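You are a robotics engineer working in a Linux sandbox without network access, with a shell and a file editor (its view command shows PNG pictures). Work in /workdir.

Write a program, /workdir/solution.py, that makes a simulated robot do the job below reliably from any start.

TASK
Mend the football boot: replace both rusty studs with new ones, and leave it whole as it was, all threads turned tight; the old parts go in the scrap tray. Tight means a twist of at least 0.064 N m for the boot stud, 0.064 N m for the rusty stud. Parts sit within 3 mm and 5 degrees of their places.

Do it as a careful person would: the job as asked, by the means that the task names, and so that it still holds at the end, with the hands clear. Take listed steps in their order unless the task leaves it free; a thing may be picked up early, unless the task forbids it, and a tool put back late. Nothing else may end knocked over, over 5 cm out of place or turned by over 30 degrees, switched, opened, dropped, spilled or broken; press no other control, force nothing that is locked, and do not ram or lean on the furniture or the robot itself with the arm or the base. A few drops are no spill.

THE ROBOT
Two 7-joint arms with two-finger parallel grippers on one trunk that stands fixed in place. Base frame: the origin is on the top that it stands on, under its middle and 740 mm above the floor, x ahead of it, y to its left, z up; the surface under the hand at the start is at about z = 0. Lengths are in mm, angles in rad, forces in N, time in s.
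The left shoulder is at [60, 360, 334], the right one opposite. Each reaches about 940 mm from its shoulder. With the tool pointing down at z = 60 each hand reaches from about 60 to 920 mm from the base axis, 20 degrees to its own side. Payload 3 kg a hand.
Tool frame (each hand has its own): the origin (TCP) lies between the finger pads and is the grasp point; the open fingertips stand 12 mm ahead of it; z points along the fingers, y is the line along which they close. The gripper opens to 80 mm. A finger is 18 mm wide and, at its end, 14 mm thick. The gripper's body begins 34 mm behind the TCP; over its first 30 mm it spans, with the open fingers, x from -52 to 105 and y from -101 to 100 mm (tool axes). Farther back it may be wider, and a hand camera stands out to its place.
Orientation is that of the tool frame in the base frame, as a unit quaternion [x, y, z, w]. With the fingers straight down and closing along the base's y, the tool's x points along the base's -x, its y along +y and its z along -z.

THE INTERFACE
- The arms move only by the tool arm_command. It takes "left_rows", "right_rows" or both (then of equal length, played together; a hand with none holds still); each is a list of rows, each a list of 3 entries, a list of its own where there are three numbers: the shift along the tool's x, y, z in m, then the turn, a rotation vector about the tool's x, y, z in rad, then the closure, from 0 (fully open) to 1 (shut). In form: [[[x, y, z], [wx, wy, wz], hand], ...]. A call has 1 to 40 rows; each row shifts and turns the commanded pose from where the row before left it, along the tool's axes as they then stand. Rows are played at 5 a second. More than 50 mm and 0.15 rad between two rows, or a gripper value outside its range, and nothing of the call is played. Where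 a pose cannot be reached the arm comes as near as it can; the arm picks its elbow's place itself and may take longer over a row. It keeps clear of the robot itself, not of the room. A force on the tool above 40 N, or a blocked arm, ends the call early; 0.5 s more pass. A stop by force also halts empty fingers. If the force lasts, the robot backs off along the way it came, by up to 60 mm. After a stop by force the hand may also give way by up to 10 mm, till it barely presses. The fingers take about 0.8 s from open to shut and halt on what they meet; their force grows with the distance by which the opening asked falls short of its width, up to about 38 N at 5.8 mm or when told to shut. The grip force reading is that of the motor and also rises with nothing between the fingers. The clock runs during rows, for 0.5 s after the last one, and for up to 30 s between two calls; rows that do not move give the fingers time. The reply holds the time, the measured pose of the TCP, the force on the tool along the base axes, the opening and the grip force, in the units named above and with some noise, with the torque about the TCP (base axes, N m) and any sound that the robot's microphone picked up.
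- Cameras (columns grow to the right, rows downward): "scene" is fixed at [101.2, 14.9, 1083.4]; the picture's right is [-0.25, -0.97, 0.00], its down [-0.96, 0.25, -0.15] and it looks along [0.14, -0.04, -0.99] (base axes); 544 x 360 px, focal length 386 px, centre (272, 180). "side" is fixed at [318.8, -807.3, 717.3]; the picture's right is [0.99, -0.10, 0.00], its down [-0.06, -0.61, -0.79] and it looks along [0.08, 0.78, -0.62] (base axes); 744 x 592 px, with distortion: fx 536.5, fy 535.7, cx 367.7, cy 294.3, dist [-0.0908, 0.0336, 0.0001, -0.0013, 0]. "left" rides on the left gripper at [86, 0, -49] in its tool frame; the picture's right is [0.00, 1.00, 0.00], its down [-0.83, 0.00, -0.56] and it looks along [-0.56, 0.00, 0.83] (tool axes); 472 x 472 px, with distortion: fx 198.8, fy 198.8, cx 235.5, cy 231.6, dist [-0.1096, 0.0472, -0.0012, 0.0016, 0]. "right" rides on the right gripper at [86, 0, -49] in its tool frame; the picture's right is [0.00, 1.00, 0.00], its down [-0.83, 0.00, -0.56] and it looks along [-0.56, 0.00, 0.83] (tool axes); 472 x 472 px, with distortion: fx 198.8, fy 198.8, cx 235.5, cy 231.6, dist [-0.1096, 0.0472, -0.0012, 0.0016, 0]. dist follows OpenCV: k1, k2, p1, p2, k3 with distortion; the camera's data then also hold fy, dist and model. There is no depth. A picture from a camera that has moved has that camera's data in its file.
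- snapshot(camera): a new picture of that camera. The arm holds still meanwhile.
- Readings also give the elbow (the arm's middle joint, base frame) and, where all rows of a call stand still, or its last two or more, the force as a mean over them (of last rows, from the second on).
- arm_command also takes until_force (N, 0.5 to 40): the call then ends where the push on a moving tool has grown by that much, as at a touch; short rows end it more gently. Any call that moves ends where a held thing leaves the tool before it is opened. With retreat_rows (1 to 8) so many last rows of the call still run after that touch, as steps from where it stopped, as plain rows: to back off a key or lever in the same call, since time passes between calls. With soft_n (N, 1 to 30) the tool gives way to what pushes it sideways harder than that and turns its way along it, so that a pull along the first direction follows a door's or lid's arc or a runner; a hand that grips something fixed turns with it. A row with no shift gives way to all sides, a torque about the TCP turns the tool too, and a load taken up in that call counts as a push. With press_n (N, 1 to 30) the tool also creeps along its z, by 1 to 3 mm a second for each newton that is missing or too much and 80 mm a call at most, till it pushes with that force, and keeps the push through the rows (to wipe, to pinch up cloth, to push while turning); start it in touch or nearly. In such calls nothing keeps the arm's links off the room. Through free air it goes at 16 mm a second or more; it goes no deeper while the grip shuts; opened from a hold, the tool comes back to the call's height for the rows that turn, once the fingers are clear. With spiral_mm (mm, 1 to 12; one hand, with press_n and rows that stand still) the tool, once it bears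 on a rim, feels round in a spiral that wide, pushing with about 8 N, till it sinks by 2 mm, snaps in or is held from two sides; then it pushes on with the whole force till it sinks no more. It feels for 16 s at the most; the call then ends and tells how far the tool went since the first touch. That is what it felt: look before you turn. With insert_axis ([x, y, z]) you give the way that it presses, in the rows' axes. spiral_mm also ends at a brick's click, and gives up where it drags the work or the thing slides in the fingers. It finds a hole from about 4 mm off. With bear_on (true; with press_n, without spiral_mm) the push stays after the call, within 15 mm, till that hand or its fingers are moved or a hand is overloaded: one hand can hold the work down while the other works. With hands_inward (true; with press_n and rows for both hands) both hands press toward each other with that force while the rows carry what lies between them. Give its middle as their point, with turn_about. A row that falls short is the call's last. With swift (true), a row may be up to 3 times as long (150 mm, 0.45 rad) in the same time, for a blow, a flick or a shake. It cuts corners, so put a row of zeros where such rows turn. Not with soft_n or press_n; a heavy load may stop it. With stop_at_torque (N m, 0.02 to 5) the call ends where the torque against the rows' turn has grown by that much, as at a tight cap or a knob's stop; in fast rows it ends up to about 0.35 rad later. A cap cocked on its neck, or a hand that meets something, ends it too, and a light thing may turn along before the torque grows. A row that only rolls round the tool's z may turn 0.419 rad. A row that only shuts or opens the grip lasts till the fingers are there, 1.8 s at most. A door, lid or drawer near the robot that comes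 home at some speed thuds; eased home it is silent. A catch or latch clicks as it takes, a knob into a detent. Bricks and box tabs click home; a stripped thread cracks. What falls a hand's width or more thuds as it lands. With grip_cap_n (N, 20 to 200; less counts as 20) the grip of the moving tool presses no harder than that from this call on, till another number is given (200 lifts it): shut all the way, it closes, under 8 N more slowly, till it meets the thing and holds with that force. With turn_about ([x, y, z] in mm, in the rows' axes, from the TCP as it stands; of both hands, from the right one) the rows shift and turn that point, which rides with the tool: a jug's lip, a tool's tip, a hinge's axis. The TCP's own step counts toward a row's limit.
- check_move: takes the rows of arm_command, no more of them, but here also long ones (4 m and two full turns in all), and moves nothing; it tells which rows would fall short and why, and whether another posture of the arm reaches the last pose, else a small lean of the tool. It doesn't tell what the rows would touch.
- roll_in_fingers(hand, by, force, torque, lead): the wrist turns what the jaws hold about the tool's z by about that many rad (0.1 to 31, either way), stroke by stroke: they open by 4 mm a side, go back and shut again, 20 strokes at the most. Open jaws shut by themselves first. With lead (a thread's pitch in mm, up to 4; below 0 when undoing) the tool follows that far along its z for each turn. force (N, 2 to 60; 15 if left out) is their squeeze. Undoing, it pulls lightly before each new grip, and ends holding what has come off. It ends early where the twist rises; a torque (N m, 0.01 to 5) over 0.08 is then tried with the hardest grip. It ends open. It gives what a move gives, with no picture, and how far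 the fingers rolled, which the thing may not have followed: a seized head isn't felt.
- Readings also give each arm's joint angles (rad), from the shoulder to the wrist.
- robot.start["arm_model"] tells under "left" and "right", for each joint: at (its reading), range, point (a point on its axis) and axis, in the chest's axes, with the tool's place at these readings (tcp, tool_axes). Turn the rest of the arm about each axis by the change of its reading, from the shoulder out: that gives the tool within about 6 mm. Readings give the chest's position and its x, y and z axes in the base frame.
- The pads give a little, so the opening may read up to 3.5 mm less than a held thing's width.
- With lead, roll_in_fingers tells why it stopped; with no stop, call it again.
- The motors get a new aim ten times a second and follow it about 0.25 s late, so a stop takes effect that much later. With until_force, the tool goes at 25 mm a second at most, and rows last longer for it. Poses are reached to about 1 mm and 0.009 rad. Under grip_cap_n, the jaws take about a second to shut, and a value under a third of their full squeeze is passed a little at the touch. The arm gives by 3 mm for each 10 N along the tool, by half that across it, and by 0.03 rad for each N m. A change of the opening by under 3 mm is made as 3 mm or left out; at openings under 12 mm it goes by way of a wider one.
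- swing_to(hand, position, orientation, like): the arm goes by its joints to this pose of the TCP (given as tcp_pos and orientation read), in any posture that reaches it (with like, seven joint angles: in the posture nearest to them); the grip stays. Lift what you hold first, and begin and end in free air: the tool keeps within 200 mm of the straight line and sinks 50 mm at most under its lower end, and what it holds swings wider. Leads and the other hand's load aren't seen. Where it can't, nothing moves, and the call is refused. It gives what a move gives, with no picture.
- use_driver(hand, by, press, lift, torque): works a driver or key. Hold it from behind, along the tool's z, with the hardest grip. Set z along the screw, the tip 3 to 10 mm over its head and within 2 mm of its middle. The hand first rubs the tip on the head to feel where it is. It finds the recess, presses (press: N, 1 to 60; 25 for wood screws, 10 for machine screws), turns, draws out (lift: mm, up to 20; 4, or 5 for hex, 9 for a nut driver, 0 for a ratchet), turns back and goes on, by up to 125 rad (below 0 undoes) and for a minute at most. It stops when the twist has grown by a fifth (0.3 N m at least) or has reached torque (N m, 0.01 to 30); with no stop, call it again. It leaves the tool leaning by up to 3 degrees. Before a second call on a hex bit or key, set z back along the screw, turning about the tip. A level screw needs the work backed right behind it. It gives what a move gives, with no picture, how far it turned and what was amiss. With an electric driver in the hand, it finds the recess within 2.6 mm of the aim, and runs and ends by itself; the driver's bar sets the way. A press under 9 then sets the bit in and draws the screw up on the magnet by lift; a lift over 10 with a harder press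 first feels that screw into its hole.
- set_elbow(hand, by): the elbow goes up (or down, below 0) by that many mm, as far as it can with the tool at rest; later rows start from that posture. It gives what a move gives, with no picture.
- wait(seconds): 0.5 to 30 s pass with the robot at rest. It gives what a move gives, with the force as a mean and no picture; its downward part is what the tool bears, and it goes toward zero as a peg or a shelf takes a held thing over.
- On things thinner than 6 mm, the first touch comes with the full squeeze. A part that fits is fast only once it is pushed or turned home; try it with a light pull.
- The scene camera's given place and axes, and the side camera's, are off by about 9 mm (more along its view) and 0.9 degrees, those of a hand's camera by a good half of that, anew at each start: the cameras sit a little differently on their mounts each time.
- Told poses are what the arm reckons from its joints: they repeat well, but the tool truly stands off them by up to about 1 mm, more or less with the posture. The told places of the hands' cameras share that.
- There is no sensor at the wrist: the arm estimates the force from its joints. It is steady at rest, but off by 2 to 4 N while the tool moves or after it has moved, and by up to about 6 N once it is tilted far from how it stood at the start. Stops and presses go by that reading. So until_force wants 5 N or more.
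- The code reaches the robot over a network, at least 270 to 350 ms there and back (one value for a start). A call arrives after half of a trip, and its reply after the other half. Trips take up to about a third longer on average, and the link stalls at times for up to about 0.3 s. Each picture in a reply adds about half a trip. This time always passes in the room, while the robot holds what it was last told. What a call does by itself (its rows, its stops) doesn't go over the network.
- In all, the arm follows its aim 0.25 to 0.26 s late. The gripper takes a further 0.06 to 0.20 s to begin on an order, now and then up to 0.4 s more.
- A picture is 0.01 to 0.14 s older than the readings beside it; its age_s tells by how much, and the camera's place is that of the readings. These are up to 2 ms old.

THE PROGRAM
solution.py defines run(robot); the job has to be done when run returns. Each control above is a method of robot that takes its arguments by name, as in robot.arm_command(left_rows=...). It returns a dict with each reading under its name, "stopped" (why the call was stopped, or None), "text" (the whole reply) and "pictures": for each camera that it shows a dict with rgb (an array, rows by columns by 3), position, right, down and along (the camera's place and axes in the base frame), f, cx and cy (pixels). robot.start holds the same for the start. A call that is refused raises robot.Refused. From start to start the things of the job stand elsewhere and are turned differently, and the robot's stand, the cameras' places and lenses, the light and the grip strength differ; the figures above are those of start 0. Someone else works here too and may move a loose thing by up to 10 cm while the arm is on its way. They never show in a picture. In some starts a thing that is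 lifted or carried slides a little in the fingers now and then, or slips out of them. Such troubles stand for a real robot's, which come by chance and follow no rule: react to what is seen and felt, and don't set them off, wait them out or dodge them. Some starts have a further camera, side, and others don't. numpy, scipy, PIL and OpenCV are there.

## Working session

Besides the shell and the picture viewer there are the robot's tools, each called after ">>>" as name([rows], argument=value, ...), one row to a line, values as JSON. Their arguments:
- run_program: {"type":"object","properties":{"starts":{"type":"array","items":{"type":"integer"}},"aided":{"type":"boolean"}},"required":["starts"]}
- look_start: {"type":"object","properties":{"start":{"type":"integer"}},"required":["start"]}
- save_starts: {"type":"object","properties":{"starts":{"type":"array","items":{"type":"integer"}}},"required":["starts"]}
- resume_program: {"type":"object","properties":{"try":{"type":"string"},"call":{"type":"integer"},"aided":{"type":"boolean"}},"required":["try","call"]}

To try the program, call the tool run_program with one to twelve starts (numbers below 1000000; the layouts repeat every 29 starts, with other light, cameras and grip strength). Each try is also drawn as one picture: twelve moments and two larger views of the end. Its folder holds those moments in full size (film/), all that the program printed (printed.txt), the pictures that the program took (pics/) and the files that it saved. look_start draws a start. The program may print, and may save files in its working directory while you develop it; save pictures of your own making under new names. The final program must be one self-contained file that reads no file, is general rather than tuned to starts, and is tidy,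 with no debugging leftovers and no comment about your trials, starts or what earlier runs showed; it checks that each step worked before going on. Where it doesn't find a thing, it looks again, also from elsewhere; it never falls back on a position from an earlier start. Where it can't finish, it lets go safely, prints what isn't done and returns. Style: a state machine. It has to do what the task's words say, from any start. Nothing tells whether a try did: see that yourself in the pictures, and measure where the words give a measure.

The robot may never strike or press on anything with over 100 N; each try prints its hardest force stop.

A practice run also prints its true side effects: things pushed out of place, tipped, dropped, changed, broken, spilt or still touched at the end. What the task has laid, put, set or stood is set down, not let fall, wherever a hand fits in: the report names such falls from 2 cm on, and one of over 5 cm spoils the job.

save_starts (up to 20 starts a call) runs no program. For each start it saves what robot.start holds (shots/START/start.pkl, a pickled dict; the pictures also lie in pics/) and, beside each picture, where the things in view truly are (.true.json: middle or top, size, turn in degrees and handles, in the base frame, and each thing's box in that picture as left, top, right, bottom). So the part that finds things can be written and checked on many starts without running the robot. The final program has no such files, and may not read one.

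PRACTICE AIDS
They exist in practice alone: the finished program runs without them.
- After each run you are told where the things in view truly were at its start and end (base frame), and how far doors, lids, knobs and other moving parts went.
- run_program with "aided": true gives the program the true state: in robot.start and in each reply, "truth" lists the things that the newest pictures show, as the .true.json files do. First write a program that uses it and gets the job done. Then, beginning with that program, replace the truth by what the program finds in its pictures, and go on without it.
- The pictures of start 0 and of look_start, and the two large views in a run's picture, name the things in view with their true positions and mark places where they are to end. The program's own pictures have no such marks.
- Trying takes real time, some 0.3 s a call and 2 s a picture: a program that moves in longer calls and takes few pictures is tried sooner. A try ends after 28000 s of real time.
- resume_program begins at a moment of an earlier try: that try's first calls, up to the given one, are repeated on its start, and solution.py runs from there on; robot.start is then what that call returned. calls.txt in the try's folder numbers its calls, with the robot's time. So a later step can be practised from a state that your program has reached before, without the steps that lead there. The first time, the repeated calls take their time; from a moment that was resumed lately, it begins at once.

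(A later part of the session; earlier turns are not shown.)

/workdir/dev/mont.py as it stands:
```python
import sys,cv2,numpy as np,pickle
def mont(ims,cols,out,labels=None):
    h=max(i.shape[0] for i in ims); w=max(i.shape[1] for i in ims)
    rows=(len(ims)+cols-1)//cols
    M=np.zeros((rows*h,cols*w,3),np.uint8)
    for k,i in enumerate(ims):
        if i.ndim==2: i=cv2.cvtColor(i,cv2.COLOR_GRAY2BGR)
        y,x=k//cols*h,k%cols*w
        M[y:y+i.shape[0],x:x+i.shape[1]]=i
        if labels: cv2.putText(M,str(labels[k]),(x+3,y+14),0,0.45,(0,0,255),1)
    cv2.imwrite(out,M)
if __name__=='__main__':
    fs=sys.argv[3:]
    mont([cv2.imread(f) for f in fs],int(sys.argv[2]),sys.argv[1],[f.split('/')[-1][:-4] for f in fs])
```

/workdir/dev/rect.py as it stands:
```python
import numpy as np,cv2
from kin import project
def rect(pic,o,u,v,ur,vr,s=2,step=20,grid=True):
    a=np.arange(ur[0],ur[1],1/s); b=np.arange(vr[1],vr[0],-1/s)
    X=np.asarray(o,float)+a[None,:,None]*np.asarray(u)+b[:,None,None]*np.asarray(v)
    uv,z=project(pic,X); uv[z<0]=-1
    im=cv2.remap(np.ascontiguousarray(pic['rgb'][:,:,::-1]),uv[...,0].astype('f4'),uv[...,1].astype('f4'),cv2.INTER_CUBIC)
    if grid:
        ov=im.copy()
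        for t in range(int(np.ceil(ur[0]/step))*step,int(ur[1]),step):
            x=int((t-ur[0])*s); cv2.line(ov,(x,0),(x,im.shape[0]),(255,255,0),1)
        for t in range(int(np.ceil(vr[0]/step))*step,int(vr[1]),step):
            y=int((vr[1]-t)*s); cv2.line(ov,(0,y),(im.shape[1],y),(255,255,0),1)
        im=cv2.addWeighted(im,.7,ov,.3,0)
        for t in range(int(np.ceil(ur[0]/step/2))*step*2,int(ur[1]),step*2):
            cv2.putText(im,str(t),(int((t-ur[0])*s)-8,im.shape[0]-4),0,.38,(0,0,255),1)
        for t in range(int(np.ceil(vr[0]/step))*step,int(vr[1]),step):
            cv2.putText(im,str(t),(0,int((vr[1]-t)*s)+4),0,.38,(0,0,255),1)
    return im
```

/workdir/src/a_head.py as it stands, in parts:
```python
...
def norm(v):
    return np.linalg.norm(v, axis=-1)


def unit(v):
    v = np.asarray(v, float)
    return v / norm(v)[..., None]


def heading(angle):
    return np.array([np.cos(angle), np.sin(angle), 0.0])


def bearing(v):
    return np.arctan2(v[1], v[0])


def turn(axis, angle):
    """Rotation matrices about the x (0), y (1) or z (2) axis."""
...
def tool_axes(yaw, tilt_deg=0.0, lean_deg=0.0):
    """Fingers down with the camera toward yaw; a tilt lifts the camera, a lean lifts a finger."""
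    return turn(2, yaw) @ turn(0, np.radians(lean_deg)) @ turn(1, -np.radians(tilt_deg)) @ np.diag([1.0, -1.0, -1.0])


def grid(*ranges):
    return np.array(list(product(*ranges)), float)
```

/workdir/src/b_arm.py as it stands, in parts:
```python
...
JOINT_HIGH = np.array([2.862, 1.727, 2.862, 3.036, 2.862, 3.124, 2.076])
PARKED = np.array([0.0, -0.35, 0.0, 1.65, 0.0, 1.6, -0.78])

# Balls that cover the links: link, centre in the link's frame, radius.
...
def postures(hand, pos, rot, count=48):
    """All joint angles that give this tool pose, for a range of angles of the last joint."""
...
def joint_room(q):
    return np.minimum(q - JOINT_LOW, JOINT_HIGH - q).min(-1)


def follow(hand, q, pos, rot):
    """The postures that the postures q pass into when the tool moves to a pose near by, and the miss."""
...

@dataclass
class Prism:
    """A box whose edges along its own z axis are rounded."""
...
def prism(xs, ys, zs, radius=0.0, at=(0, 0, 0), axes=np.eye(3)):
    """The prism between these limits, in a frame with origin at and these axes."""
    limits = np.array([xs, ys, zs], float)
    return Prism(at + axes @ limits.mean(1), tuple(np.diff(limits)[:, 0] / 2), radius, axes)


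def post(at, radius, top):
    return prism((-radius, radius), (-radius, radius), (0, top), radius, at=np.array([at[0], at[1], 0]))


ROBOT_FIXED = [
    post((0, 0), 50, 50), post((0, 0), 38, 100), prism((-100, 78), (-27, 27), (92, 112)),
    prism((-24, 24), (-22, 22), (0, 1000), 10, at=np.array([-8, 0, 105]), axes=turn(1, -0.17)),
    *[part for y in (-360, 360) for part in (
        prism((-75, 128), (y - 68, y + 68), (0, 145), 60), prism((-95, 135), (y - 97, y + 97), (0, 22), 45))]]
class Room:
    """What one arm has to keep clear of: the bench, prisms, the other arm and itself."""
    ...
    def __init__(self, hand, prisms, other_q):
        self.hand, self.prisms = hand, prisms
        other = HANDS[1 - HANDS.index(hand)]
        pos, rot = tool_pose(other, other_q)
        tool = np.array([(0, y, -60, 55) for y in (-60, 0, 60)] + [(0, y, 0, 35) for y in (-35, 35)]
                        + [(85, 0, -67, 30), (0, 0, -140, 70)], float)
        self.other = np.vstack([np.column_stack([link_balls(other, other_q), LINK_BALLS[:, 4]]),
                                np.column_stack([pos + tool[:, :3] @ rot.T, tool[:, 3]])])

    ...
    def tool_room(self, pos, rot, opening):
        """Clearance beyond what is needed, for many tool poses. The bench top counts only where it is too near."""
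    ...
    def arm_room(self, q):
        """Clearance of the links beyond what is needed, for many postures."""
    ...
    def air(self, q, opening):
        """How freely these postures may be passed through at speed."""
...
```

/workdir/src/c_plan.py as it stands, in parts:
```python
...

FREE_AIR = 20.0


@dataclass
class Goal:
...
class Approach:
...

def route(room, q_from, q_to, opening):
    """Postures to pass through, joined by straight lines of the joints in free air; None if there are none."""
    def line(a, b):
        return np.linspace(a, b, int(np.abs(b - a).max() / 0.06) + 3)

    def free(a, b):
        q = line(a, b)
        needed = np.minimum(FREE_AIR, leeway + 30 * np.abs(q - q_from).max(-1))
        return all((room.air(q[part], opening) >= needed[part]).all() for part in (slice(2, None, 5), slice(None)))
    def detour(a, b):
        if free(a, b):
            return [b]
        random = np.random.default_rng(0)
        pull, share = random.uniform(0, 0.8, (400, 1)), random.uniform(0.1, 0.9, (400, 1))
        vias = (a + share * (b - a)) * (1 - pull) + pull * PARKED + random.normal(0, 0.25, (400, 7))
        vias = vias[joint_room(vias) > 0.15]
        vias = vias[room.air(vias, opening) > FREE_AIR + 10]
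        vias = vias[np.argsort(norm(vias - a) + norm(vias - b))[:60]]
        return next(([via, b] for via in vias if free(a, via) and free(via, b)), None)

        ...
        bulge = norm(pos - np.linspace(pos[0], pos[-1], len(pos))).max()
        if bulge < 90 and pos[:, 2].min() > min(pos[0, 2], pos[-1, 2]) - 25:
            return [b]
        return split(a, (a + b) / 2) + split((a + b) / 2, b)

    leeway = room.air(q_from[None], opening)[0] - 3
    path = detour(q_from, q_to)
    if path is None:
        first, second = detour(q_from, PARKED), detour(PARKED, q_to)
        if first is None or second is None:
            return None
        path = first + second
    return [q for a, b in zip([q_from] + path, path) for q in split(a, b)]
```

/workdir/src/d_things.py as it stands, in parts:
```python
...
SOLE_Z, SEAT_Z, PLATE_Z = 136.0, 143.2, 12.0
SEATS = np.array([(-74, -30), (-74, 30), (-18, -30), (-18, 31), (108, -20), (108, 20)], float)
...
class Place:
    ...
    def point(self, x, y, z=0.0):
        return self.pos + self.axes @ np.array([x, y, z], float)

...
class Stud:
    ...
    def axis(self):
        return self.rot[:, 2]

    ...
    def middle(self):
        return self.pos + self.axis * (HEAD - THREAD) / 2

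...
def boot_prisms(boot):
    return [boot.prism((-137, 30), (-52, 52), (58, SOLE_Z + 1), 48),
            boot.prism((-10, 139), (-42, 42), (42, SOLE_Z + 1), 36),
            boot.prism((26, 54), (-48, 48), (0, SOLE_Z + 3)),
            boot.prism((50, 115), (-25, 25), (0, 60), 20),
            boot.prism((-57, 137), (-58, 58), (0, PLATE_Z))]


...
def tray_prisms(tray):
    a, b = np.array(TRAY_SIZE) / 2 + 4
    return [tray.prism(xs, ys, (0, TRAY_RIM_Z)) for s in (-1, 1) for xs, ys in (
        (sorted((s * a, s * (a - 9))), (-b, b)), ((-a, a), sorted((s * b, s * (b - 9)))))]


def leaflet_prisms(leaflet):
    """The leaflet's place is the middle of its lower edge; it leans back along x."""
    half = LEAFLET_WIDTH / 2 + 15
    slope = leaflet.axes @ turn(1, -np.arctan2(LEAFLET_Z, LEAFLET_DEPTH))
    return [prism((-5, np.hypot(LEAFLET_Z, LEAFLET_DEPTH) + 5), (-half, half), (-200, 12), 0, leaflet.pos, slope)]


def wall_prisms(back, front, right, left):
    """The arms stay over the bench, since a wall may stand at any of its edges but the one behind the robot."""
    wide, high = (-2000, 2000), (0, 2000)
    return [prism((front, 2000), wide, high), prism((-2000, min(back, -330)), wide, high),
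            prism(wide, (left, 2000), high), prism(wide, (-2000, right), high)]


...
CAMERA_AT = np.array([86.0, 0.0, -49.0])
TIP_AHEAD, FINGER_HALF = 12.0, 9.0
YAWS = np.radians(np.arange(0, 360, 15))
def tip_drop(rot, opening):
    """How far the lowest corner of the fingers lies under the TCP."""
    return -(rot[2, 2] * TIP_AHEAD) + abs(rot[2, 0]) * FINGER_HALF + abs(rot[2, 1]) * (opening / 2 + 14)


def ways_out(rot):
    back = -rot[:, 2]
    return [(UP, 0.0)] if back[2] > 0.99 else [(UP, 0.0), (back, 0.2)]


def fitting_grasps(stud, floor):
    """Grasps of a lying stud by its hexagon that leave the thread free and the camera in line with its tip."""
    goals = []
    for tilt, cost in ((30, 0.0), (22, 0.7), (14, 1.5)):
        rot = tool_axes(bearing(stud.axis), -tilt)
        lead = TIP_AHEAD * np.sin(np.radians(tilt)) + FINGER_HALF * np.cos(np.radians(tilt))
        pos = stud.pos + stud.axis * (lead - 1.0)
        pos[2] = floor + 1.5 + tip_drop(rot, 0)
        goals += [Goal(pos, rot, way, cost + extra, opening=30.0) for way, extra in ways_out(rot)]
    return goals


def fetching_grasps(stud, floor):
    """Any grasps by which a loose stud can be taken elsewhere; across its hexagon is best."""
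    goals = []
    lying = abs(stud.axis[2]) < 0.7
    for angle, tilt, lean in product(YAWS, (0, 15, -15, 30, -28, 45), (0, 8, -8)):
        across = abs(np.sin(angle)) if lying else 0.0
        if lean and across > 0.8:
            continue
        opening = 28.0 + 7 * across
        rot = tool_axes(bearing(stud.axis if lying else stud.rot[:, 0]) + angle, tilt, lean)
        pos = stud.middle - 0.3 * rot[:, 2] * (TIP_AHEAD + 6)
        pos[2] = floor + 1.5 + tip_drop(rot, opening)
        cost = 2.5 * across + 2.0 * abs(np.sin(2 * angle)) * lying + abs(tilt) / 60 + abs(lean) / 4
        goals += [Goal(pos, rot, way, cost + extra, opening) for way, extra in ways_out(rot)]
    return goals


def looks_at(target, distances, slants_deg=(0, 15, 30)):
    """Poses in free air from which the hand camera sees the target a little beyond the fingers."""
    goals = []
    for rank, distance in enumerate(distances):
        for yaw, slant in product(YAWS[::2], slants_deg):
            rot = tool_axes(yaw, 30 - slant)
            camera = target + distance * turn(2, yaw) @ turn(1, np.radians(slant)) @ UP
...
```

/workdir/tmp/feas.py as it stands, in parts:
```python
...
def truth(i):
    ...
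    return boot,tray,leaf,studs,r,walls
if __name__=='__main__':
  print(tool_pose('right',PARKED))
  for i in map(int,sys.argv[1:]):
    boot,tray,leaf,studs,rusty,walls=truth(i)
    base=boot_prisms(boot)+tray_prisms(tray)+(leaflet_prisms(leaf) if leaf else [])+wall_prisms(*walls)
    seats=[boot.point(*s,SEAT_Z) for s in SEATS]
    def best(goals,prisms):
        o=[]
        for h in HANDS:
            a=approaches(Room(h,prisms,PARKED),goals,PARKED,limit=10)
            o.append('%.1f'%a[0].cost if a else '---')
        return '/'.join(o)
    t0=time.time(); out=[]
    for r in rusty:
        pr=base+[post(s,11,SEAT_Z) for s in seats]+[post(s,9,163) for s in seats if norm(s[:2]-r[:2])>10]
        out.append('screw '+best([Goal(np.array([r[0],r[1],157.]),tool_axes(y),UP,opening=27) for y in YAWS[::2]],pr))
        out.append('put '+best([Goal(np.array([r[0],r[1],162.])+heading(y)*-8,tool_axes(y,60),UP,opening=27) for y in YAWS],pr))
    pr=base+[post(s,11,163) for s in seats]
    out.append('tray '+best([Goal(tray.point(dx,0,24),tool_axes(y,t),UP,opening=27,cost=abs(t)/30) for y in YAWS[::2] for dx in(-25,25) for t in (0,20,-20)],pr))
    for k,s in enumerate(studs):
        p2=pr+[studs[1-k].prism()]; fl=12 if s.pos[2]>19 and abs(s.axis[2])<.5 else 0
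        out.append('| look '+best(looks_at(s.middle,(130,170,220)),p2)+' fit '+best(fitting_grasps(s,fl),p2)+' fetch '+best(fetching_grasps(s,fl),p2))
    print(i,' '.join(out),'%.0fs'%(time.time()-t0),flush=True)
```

```bash
cd /workdir; cat > tmp/t.py <<'E'
import sys; sys.path.insert(0,'dev')
from kin import *; import pickle,cv2
from mont import mont
from rect import rect
L=lambda r,i:pickle.load(open(f'runs/{r}_start0/s{i:02d}.pkl','rb'))
ims=[]
for r,i in (('009',1),('009',2),('009',3),('007',8)):
    p=L(r,i)['pictures']['right']; print(p['position'])
    ims.append(rect(p,[0,0,108],[0,-1,0],[1,0,0],(-110,110),(-130,130),s=2))
for r,i in (('009',1),('009',2),('009',3),('007',8)):
    p=L(r,i)['pictures']['right']
    ims.append(rect(p,[0,0,0],[0,-1,0],[1,0,0],(-110,110),(-130,130),s=2) if i in(2,3) else rect(p,[0,0,0],[1,0,0],[0,0,1],(-120,100),(0,260),s=2) if i==1 else rect(p,[0,0,0],[0,-1,0],[0,0,1],(-110,110),(0,260),s=2))
mont(ims,4,'tmp/m.png')
E
python3 tmp/t.py
```

```text
[129.2 -14.2 308.6]
[ 69.9 -39.1 309.6]
[  44.  -101.1  308. ]
[193.2 -49.7 276. ]
```

View /workdir/tmp/m.png

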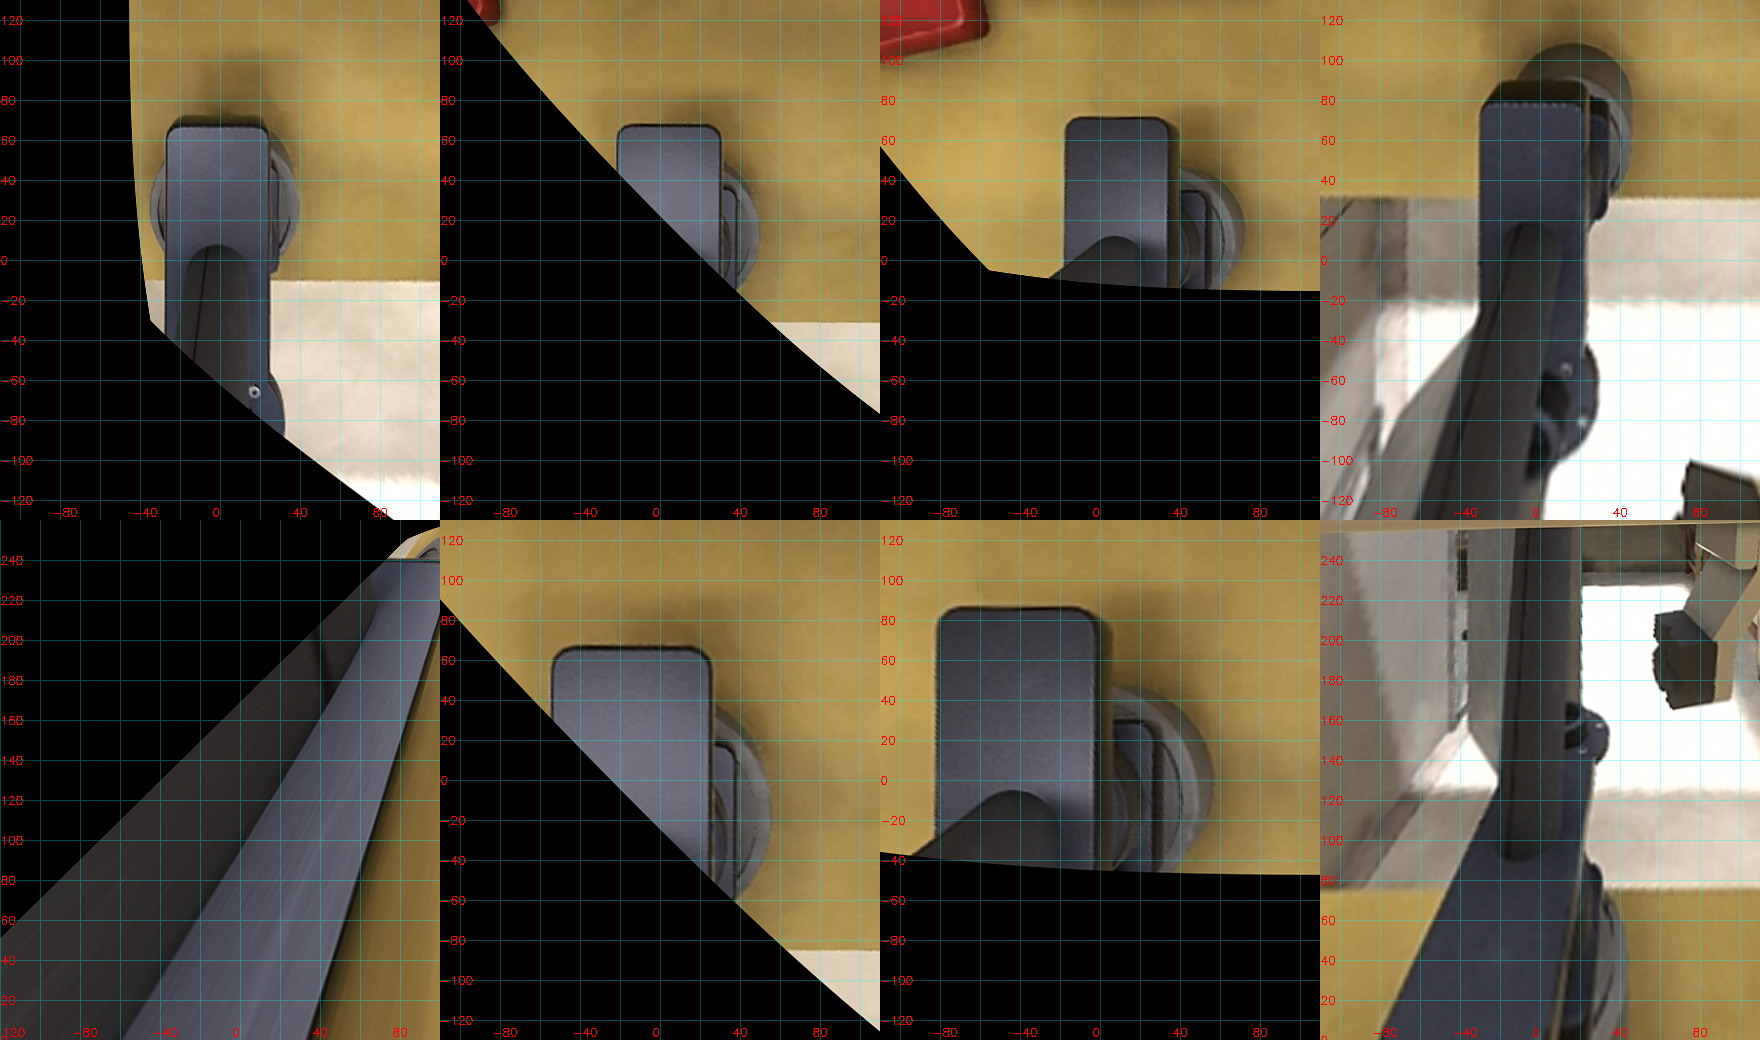

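```bash
cd /workdir; python3 - <<'E'
s=open('src/b_arm.py').read()
s=s.replace('''PARKED = np.array([0.0, -0.35, 0.0, 1.65, 0.0, 1.6, -0.78])
''','''# Resting postures, high over the bench; they differ in where the bulges of the shoulder point.
PARKED = np.array([(a, -0.3, -a, 1.65, 0.0, 1.6, -0.78) for a in (0.0, 0.75, 1.5, -0.75)])
''')
s=s.replace('''ROBOT_FIXED = [
    post((0, 0), 50, 50), post((0, 0), 38, 100), prism((-100, 78), (-27, 27), (92, 112)),
    prism((-24, 24), (-22, 22), (0, 1000), 10, at=np.array([-8, 0, 105]), axes=turn(1, -0.17)),
''','''ROBOT_FIXED = [
    post((0, 0), 50, 48), post((0, 0), 38, 95), prism((-100, 64), (-21, 21), (95, 101), 4),
    prism((-21, 21), (-20, 20), (0, 1000), 15, at=np.array([-10, 0, 104]), axes=turn(1, -0.18)),
''')
s=s.replace("self.hand, self.prisms = hand, prisms\n","self.hand, self.prisms, self.other_q = hand, prisms, other_q\n")
open('src/b_arm.py','w').write(s)
s=open('src/c_plan.py').read()
a=s.index('@dataclass\nclass Goal'); b=s.index('def route(')
s=s[:a]+'''STEP = 12.0
STEPS = STEP * unit([d for d in grid((-1, 0, 1), (-1, 0, 1), (0, 1, 2)) if d.any() and tuple(d) != (0, 0, 2)])


@dataclass
class Goal:
    """A tool pose to work at; it is left along way_out for the first part of its standoff."""
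    pos: np.ndarray
    rot: np.ndarray
    cost: float = 0.0
    opening: float = 30.0
    way_out: np.ndarray = field(default_factory=UP.copy)
    standoff: float = 48.0
    note: object = None


@dataclass
class Approach:
    """A path of tool poses from free air to a goal, and the posture in which to begin it."""
    room: Room
    goal: Goal
    path: list
    q: np.ndarray
    cost: float


def shortage(room, wanted):
    """A cost that grows as the room shrinks, and is infinite where there is none."""
    return np.where(room < 0, np.inf, 3 * np.clip(1 - room / wanted, 0, None) ** 2)


def strain(room, q):
    return shortage(room.arm_room(q), 35) + 1.3 * shortage(joint_room(q) - 0.05, 0.3)


def escape(room, goal, q):
    """Steps from the goal into free air, each toward the most clearance; None if there is no way."""
    pos, rot, last = goal.pos, goal.rot, goal.way_out
    path, worst = [(pos, rot)], 0.0
    while len(path) < 28:
        gone = norm(pos - goal.pos)
        if gone > goal.standoff - 1 and room.air(q[None], goal.opening)[0] > FREE_AIR:
            return Approach(room, goal, path[::-1], q, worst + 0.02 * len(path))
        steps, rots, effort = [STEP * last], [rot], [0.0]
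        if len(path) > 2:
            turns = [turn(axis, angle) @ rot for axis in range(3) for angle in (-0.07, 0.07)]
            steps = np.vstack([steps * 7, STEPS])
            rots = rots + turns + [rot] * len(STEPS)
            effort = (np.r_[0, [0.12] * 6, [0] * len(STEPS)] + 0.2 * (1 - steps @ last / STEP)
                      + 0.5 * (1 - steps[:, 2] / STEP))
        places, rots = pos + np.array(steps), np.array(rots)
        qs, miss = follow(room.hand, np.tile(q, (len(rots), 1)), places, rots)
        cost = shortage(room.tool_room(places, rots, goal.opening), 16) + strain(room, qs)
        cost[(miss > 1) | (norm(places - goal.pos) < gone + 3)] = np.inf
        best = np.argmin(cost + effort)
        if not np.isfinite(cost[best]):
            return None
        last, pos, rot, q = unit(steps[best]), places[best], rots[best], qs[best]
        path.append((pos, rot))
        worst = max(worst, cost[best])
    return None


def footholds(room, goals, q_now, count):
    """The most promising goals that this arm can stand at, as (least cost, own cost, goal, posture)."""
    tight = np.zeros(len(goals))
    for opening in {goal.opening for goal in goals}:
        some = [i for i, goal in enumerate(goals) if goal.opening == opening]
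        for batch in np.array_split(some, len(some) // 200 + 1):
            pos, rot = np.array([goals[i].pos for i in batch]), np.array([goals[i].rot for i in batch])
            tight[batch] = shortage(room.tool_room(pos, rot, opening), 16)
    found = []
    for i in np.argsort(tight + [goal.cost for goal in goals]):
        if len(found) >= count or not np.isfinite(tight[i]):
            break
        q = postures(room.hand, goals[i].pos, goals[i].rot)
        q = q[joint_room(q) > 0.06]
        if len(q):
            own = goals[i].cost + 0.25 * np.abs(q[:, 2]) + 0.1 * np.abs(q[:, 4]) + 0.1 * np.abs(q - q_now).max(-1)
            least = own + tight[i] + strain(room, q)
            best = least.argmin()
            if np.isfinite(least[best]):
                found.append((least[best], own[best], goals[i], q[best]))
    return found


def approaches(rooms, goals, q_now, count=3):
    """The best few ways to any of the goals; rooms holds (room, extra cost), q_now each hand's posture."""
    holds = [(least + extra, own + extra, room, goal, q) for room, extra in rooms
             for least, own, goal, q in footholds(room, goals, q_now[room.hand], 40)]
    found = []
    for tried, (least, own, room, goal, q) in enumerate(sorted(holds, key=lambda hold: hold[0])):
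        if len(found) >= count and (least > found[0].cost - 0.3 or tried > 15):
            break
        approach = escape(room, goal, q)
        if approach:
            approach.cost = max(least, approach.cost + own)
            found = sorted(found + [approach], key=lambda a: a.cost)
    return found


'''+s[b:]
s=s.replace("FREE_AIR = 20.0\n\n\nSTEP","FREE_AIR = 20.0\nSTEP").replace("pull * PARKED +","pull * PARKED[0] +").replace("detour(q_from, PARKED), detour(PARKED, q_to)","detour(q_from, PARKED[0]), detour(PARKED[0], q_to)")
open('src/c_plan.py','w').write(s)
s=open('src/d_things.py').read()
a=s.index('def ways_out')
s=s[:a]+'''def ways_out(rot):
    back = -rot[:, 2]
    return [(UP, 0.0)] if back[2] > 0.99 else [(UP, 0.0), (back, 0.2)]


def fitting_grasps(stud, floor):
    """Grasps of a lying stud by its hexagon that leave the thread free and the camera in line with its tip."""
    goals = []
    for tilt, cost in ((30, 0.0), (22, 1.0)):
        rot = tool_axes(bearing(stud.axis), -tilt)
        lead = TIP_AHEAD * np.sin(np.radians(tilt)) + FINGER_HALF * np.cos(np.radians(tilt))
        pos = stud.pos + stud.axis * (lead - 1.0)
        pos[2] = floor + 1.5 + tip_drop(rot, 0)
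        goals += [Goal(pos, rot, cost + extra, 30.0, way) for way, extra in ways_out(rot)]
    return goals


def fetching_grasps(stud, floor):
    """Any grasps by which a loose stud can be taken elsewhere. Across its hexagon is best; where room is
    short the hand stands off to a side, and a finger sweeps the stud to the middle."""
    goals = []
    lying = abs(stud.axis[2]) < 0.7
    for angle, tilt, lean, aside in product(YAWS, (0, 10, -10, 20, -20, -28, 33, 45), (0, 7, -7), (0, 20, -20)):
        if aside and lean:
            continue
        across = abs(np.sin(angle)) if lying else 0.0
        opening = (28.0 if across < 0.4 else 35.0) + 2 * abs(aside)
        rot = tool_axes(bearing(stud.axis if lying else stud.rot[:, 0]) + angle, tilt, lean)
        pos = stud.middle - 5 * rot[:, 2] + aside * rot[:, 1]
        pos[2] = floor + 1.5 + tip_drop(rot, opening)
        cost = (1.5 * across + 1.5 * abs(np.sin(2 * angle)) * lying + abs(tilt) / 60 + abs(lean) / 4
                + abs(aside) / 12)
        goals += [Goal(pos, rot, cost + extra, opening, way) for way, extra in ways_out(rot)]
    return goals


def looks_at(target, prisms, distances):
    """Poses from which the hand camera has a clear view of the target, a little beyond the fingers."""
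    goals = []
    for (rank, distance), yaw, slant, tilt in product(enumerate(distances), YAWS[::2], (0, 15, 30, -15), (30, 10, -10)):
        sight = turn(2, yaw) @ turn(1, np.radians(slant)) @ UP
        ray = target + np.arange(25, distance, 12)[:, None] * sight
        if all(p.distance(ray).min() > 8 for p in prisms):
            rot = tool_axes(yaw, tilt - slant)
            cost = 0.7 * rank + abs(slant) / 25 + (30 - tilt) / 50
            goals.append(Goal(target + distance * sight - rot @ CAMERA_AT, rot, cost, standoff=0))
    return goals


'''
open('src/d_things.py','w').write(s)
s=open('tmp/feas.py').read()
a=s.index("if __name__")
s=s[:a]+'''if __name__=='__main__':
  for i in map(int,sys.argv[1:]):
    boot,tray,leaf,studs,rusty,walls=truth(i)
    base=boot_prisms(boot)+tray_prisms(tray)+(leaflet_prisms(leaf) if leaf else [])+wall_prisms(*walls)
    seats=[boot.point(*s,SEAT_Z) for s in SEATS]
    Q={h:PARKED[0] for h in HANDS}
    def best(goals,prisms,more=True):
        a=approaches([(Room(h,prisms,PARKED[0]),0) for h in HANDS],goals,Q,1); k=''
        if more and (not a or a[0].cost>4):
            a2=approaches([(Room(h,prisms,p),.3) for h in HANDS for p in PARKED[1:]],goals,Q,1)
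            if a2 and (not a or a2[0].cost<a[0].cost): a=a2; k='*'
        return '%s%.1f%s'%(a[0].room.hand[0],a[0].cost,k) if a else '---'
    t0=time.time(); out=[]
    for r in rusty[:1]:
        pr=base+[post(s,11,SEAT_Z) for s in seats]+[post(s,9,163) for s in seats if norm(s[:2]-r[:2])>10]
        out.append('put '+best([Goal(np.array([r[0],r[1],162.])+heading(y)*-6,tool_axes(y,60),opening=27) for y in YAWS],pr))
    pr=base+[post(s,11,163) for s in seats]
    for k,s in enumerate(studs):
        p2=pr+[studs[1-k].prism()]; fl=12 if s.pos[2]>19 and abs(s.axis[2])<.5 else 0
        out.append('| look '+best(looks_at(s.middle,p2+ROBOT_FIXED,(130,170,220,280)),p2,False)+' fit '+best(fitting_grasps(s,fl),p2,False)+' fetch '+best(fetching_grasps(s,fl),p2))
    print(i,' '.join(out),'%.0fs'%(time.time()-t0),flush=True)
'''
open('tmp/feas.py','w').write(s)
E
export OMP_NUM_THREADS=1 OPENBLAS_NUM_THREADS=1; (python3 tmp/feas.py $(seq 0 13) > tmp/f1.txt 2>&1 &  python3 tmp/feas.py $(seq 14 28) > tmp/f2.txt 2>&1; wait); cat tmp/f1.txt tmp/f2.txt
```

```text
0 put l1.9 | look r0.2 fit l1.7 fetch l0.8 | look r0.1 fit r1.1 fetch l0.5 2s
1 put r3.0* | look l0.3 fit --- fetch l2.7 | look l1.6 fit --- fetch --- 4s
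2 put --- | look r1.2 fit --- fetch r6.7* | look r1.2 fit --- fetch r8.8 7s
3 put l2.1 | look l2.1 fit --- fetch --- | look r0.1 fit --- fetch r0.9 3s
4 put r1.8 | look l0.2 fit --- fetch r0.4 | look l0.2 fit l0.3 fetch l0.2 2s
5 put l1.9 | look l1.6 fit --- fetch --- | look l1.1 fit --- fetch l3.7* 6s
6 put r2.8* | look l0.6 fit --- fetch --- | look r0.1 fit l1.4 fetch l0.2 3s
7 put l1.9 | look l0.2 fit --- fetch l3.1 | look l0.2 fit l6.4 fetch l0.8 2s
8 put l2.1 | look r0.1 fit --- fetch r0.6 | look l1.6 fit --- fetch r2.3 2s
9 put l1.9 | look l1.4 fit --- fetch --- | look r0.2 fit --- fetch l2.2 4s
10 put l1.9 | look l0.3 fit l0.5 fetch l0.7 | look r0.1 fit l0.3 fetch l0.5 2s
11 put l1.9 | look r0.1 fit l0.6 fetch l0.5 | look r0.1 fit r0.4 fetch l0.3 2s
12 put l2.1 | look l0.9 fit --- fetch --- | look l1.3 fit --- fetch r5.9 6s
13 put l1.9 | look l0.3 fit r3.0 fetch l2.2 | look l1.2 fit --- fetch l6.6 4s
14 put l2.0 | look l0.4 fit --- fetch l4.5 | look r0.1 fit r1.4 fetch l0.2 4s
15 put r1.8 | look r0.1 fit r0.5 fetch l0.2 | look l0.2 fit --- fetch l0.9 2s
16 put r1.5 | look r1.0 fit --- fetch r6.0 | look r0.2 fit --- fetch l4.3 6s
17 put r1.9 | look l0.2 fit --- fetch r4.0 | look r0.2 fit --- fetch l1.1 2s
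18 put l1.9 | look r0.1 fit l0.3 fetch l0.8 | look r0.1 fit --- fetch l0.4 2s
19 put l1.9 | look l0.1 fit --- fetch r2.2 | look l1.8 fit --- fetch --- 4s
20 put l2.1 | look r0.1 fit r0.4 fetch r0.8 | look r0.8 fit --- fetch l4.9 5s
21 put l1.8 | look r0.6 fit r2.4 fetch r1.2 | look l1.0 fit --- fetch r6.2 6s
22 put l1.9 | look r0.1 fit l0.3 fetch l0.5 | look r0.1 fit r4.0 fetch l1.8 2s
23 put r1.8 | look l0.3 fit --- fetch r0.7 | look l0.2 fit --- fetch l0.3 2s
24 put l2.0 | look r0.1 fit --- fetch r2.2 | look r0.1 fit l0.4 fetch l0.7 2s
25 put r2.4 | look l0.3 fit --- fetch l4.2 | look l0.2 fit --- fetch l2.0 4s
26 put r2.8* | look l0.2 fit l1.4 fetch l0.7 | look r0.2 fit r3.2 fetch l0.5 2s
27 put r1.8 | look l0.2 fit --- fetch l1.8 | look l0.2 fit --- fetch l1.8 2s
28 put l1.9 | look r0.2 fit --- fetch l4.1 | look r0.1 fit r0.5 fetch l0.2 4s
```

```bash
cd /workdir; ls -la . src dev tmp runs; wc -l src/*.py dev/*.py
```

```text
.:
total 44
drwxr-xr-x  9 agent agent 4096 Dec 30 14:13 .
drwxr-xr-x 22 root  root  4096 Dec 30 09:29 ..
drwxr-xr-x  2 agent agent 4096 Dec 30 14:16 dev
drwxr-xr-x  2 agent agent 4096 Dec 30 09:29 pics
drwxr-xr-x  9 agent agent 4096 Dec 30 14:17 runs
drwxr-xr-x 31 agent agent 4096 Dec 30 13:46 shots
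-rw-r--r--  1 agent agent 5224 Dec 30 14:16 solution.py
drwxr-xr-x  2 agent agent 4096 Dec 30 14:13 src
drwxr-xr-x  3 agent agent 4096 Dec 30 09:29 start0
drwxr-xr-x  2 agent agent 4096 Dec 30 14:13 tmp

dev:
total 48
drwxr-xr-x 2 agent agent 4096 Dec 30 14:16 .
drwxr-xr-x 9 agent agent 4096 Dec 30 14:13 ..
-rw-r--r-- 1 agent agent 2582 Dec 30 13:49 base.py
-rw-r--r-- 1 agent agent  845 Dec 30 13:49 e1.py
-rw-r--r-- 1 agent agent 1559 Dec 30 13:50 e2.py
-rw-r--r-- 1 agent agent 2141 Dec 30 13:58 e3.py
-rw-r--r-- 1 agent agent 1060 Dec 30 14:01 e4.py
-rw-r--r-- 1 agent agent 2144 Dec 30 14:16 e5.py
-rw-r--r-- 1 agent agent 3341 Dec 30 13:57 kin.py
-rw-r--r-- 1 agent agent  627 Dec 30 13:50 mont.py
-rw-r--r-- 1 agent agent 1109 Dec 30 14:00 rect.py
-rw-r--r-- 1 agent agent  498 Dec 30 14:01 util.py

runs:
total 36
drwxr-xr-x 9 agent agent 4096 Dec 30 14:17 .
drwxr-xr-x 9 agent agent 4096 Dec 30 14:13 ..
drwxr-xr-x 3 agent agent 4096 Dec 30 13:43 002_start1
drwxr-xr-x 4 agent agent 4096 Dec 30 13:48 004_start0
drwxr-xr-x 4 agent agent 4096 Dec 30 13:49 005_start0
drwxr-xr-x 4 agent agent 4096 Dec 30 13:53 006_start0
drwxr-xr-x 4 agent agent 4096 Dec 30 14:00 007_start0
drwxr-xr-x 4 agent agent 4096 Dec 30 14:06 008_start0
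drwxr-xr-x 4 agent agent 4096 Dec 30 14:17 009_start0

src:
total 40
drwxr-xr-x 2 agent agent  4096 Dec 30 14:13 .
drwxr-xr-x 9 agent agent  4096 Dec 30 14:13 ..
-rw-r--r-- 1 agent agent  1564 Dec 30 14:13 a_head.py
-rw-r--r-- 1 agent agent 10864 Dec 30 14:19 b_arm.py
-rw-r--r-- 1 agent agent  6207 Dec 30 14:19 c_plan.py
-rw-r--r-- 1 agent agent  5707 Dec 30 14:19 d_things.py

tmp:
total 6508
drwxr-xr-x 2 agent agent    4096 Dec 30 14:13 .
drwxr-xr-x 9 agent agent    4096 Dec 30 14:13 ..
-rw-r--r-- 1 agent agent    1075 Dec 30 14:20 f1.txt
-rw-r--r-- 1 agent agent    1166 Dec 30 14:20 f2.txt
-rw-r--r-- 1 agent agent    2810 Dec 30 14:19 feas.py
-rw-r--r-- 1 agent agent  889392 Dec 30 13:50 l.png
-rw-r--r-- 1 agent agent 1549776 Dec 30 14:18 m.png
-rw-r--r-- 1 agent agent 2404458 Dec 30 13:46 m1.png
-rw-r--r-- 1 agent agent 1780901 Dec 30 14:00 m2.png
-rw-r--r-- 1 agent agent     710 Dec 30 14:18 t.py
-rw-r--r-- 1 agent agent     844 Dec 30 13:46 tab.py
   60 src/a_head.py
  219 src/b_arm.py
  143 src/c_plan.py
  144 src/d_things.py
   51 dev/base.py
   19 dev/e1.py
   30 dev/e2.py
   37 dev/e3.py
   19 dev/e4.py
   37 dev/e5.py
   55 dev/kin.py
   14 dev/mont.py
   19 dev/rect.py
    5 dev/util.py
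  852 total
```

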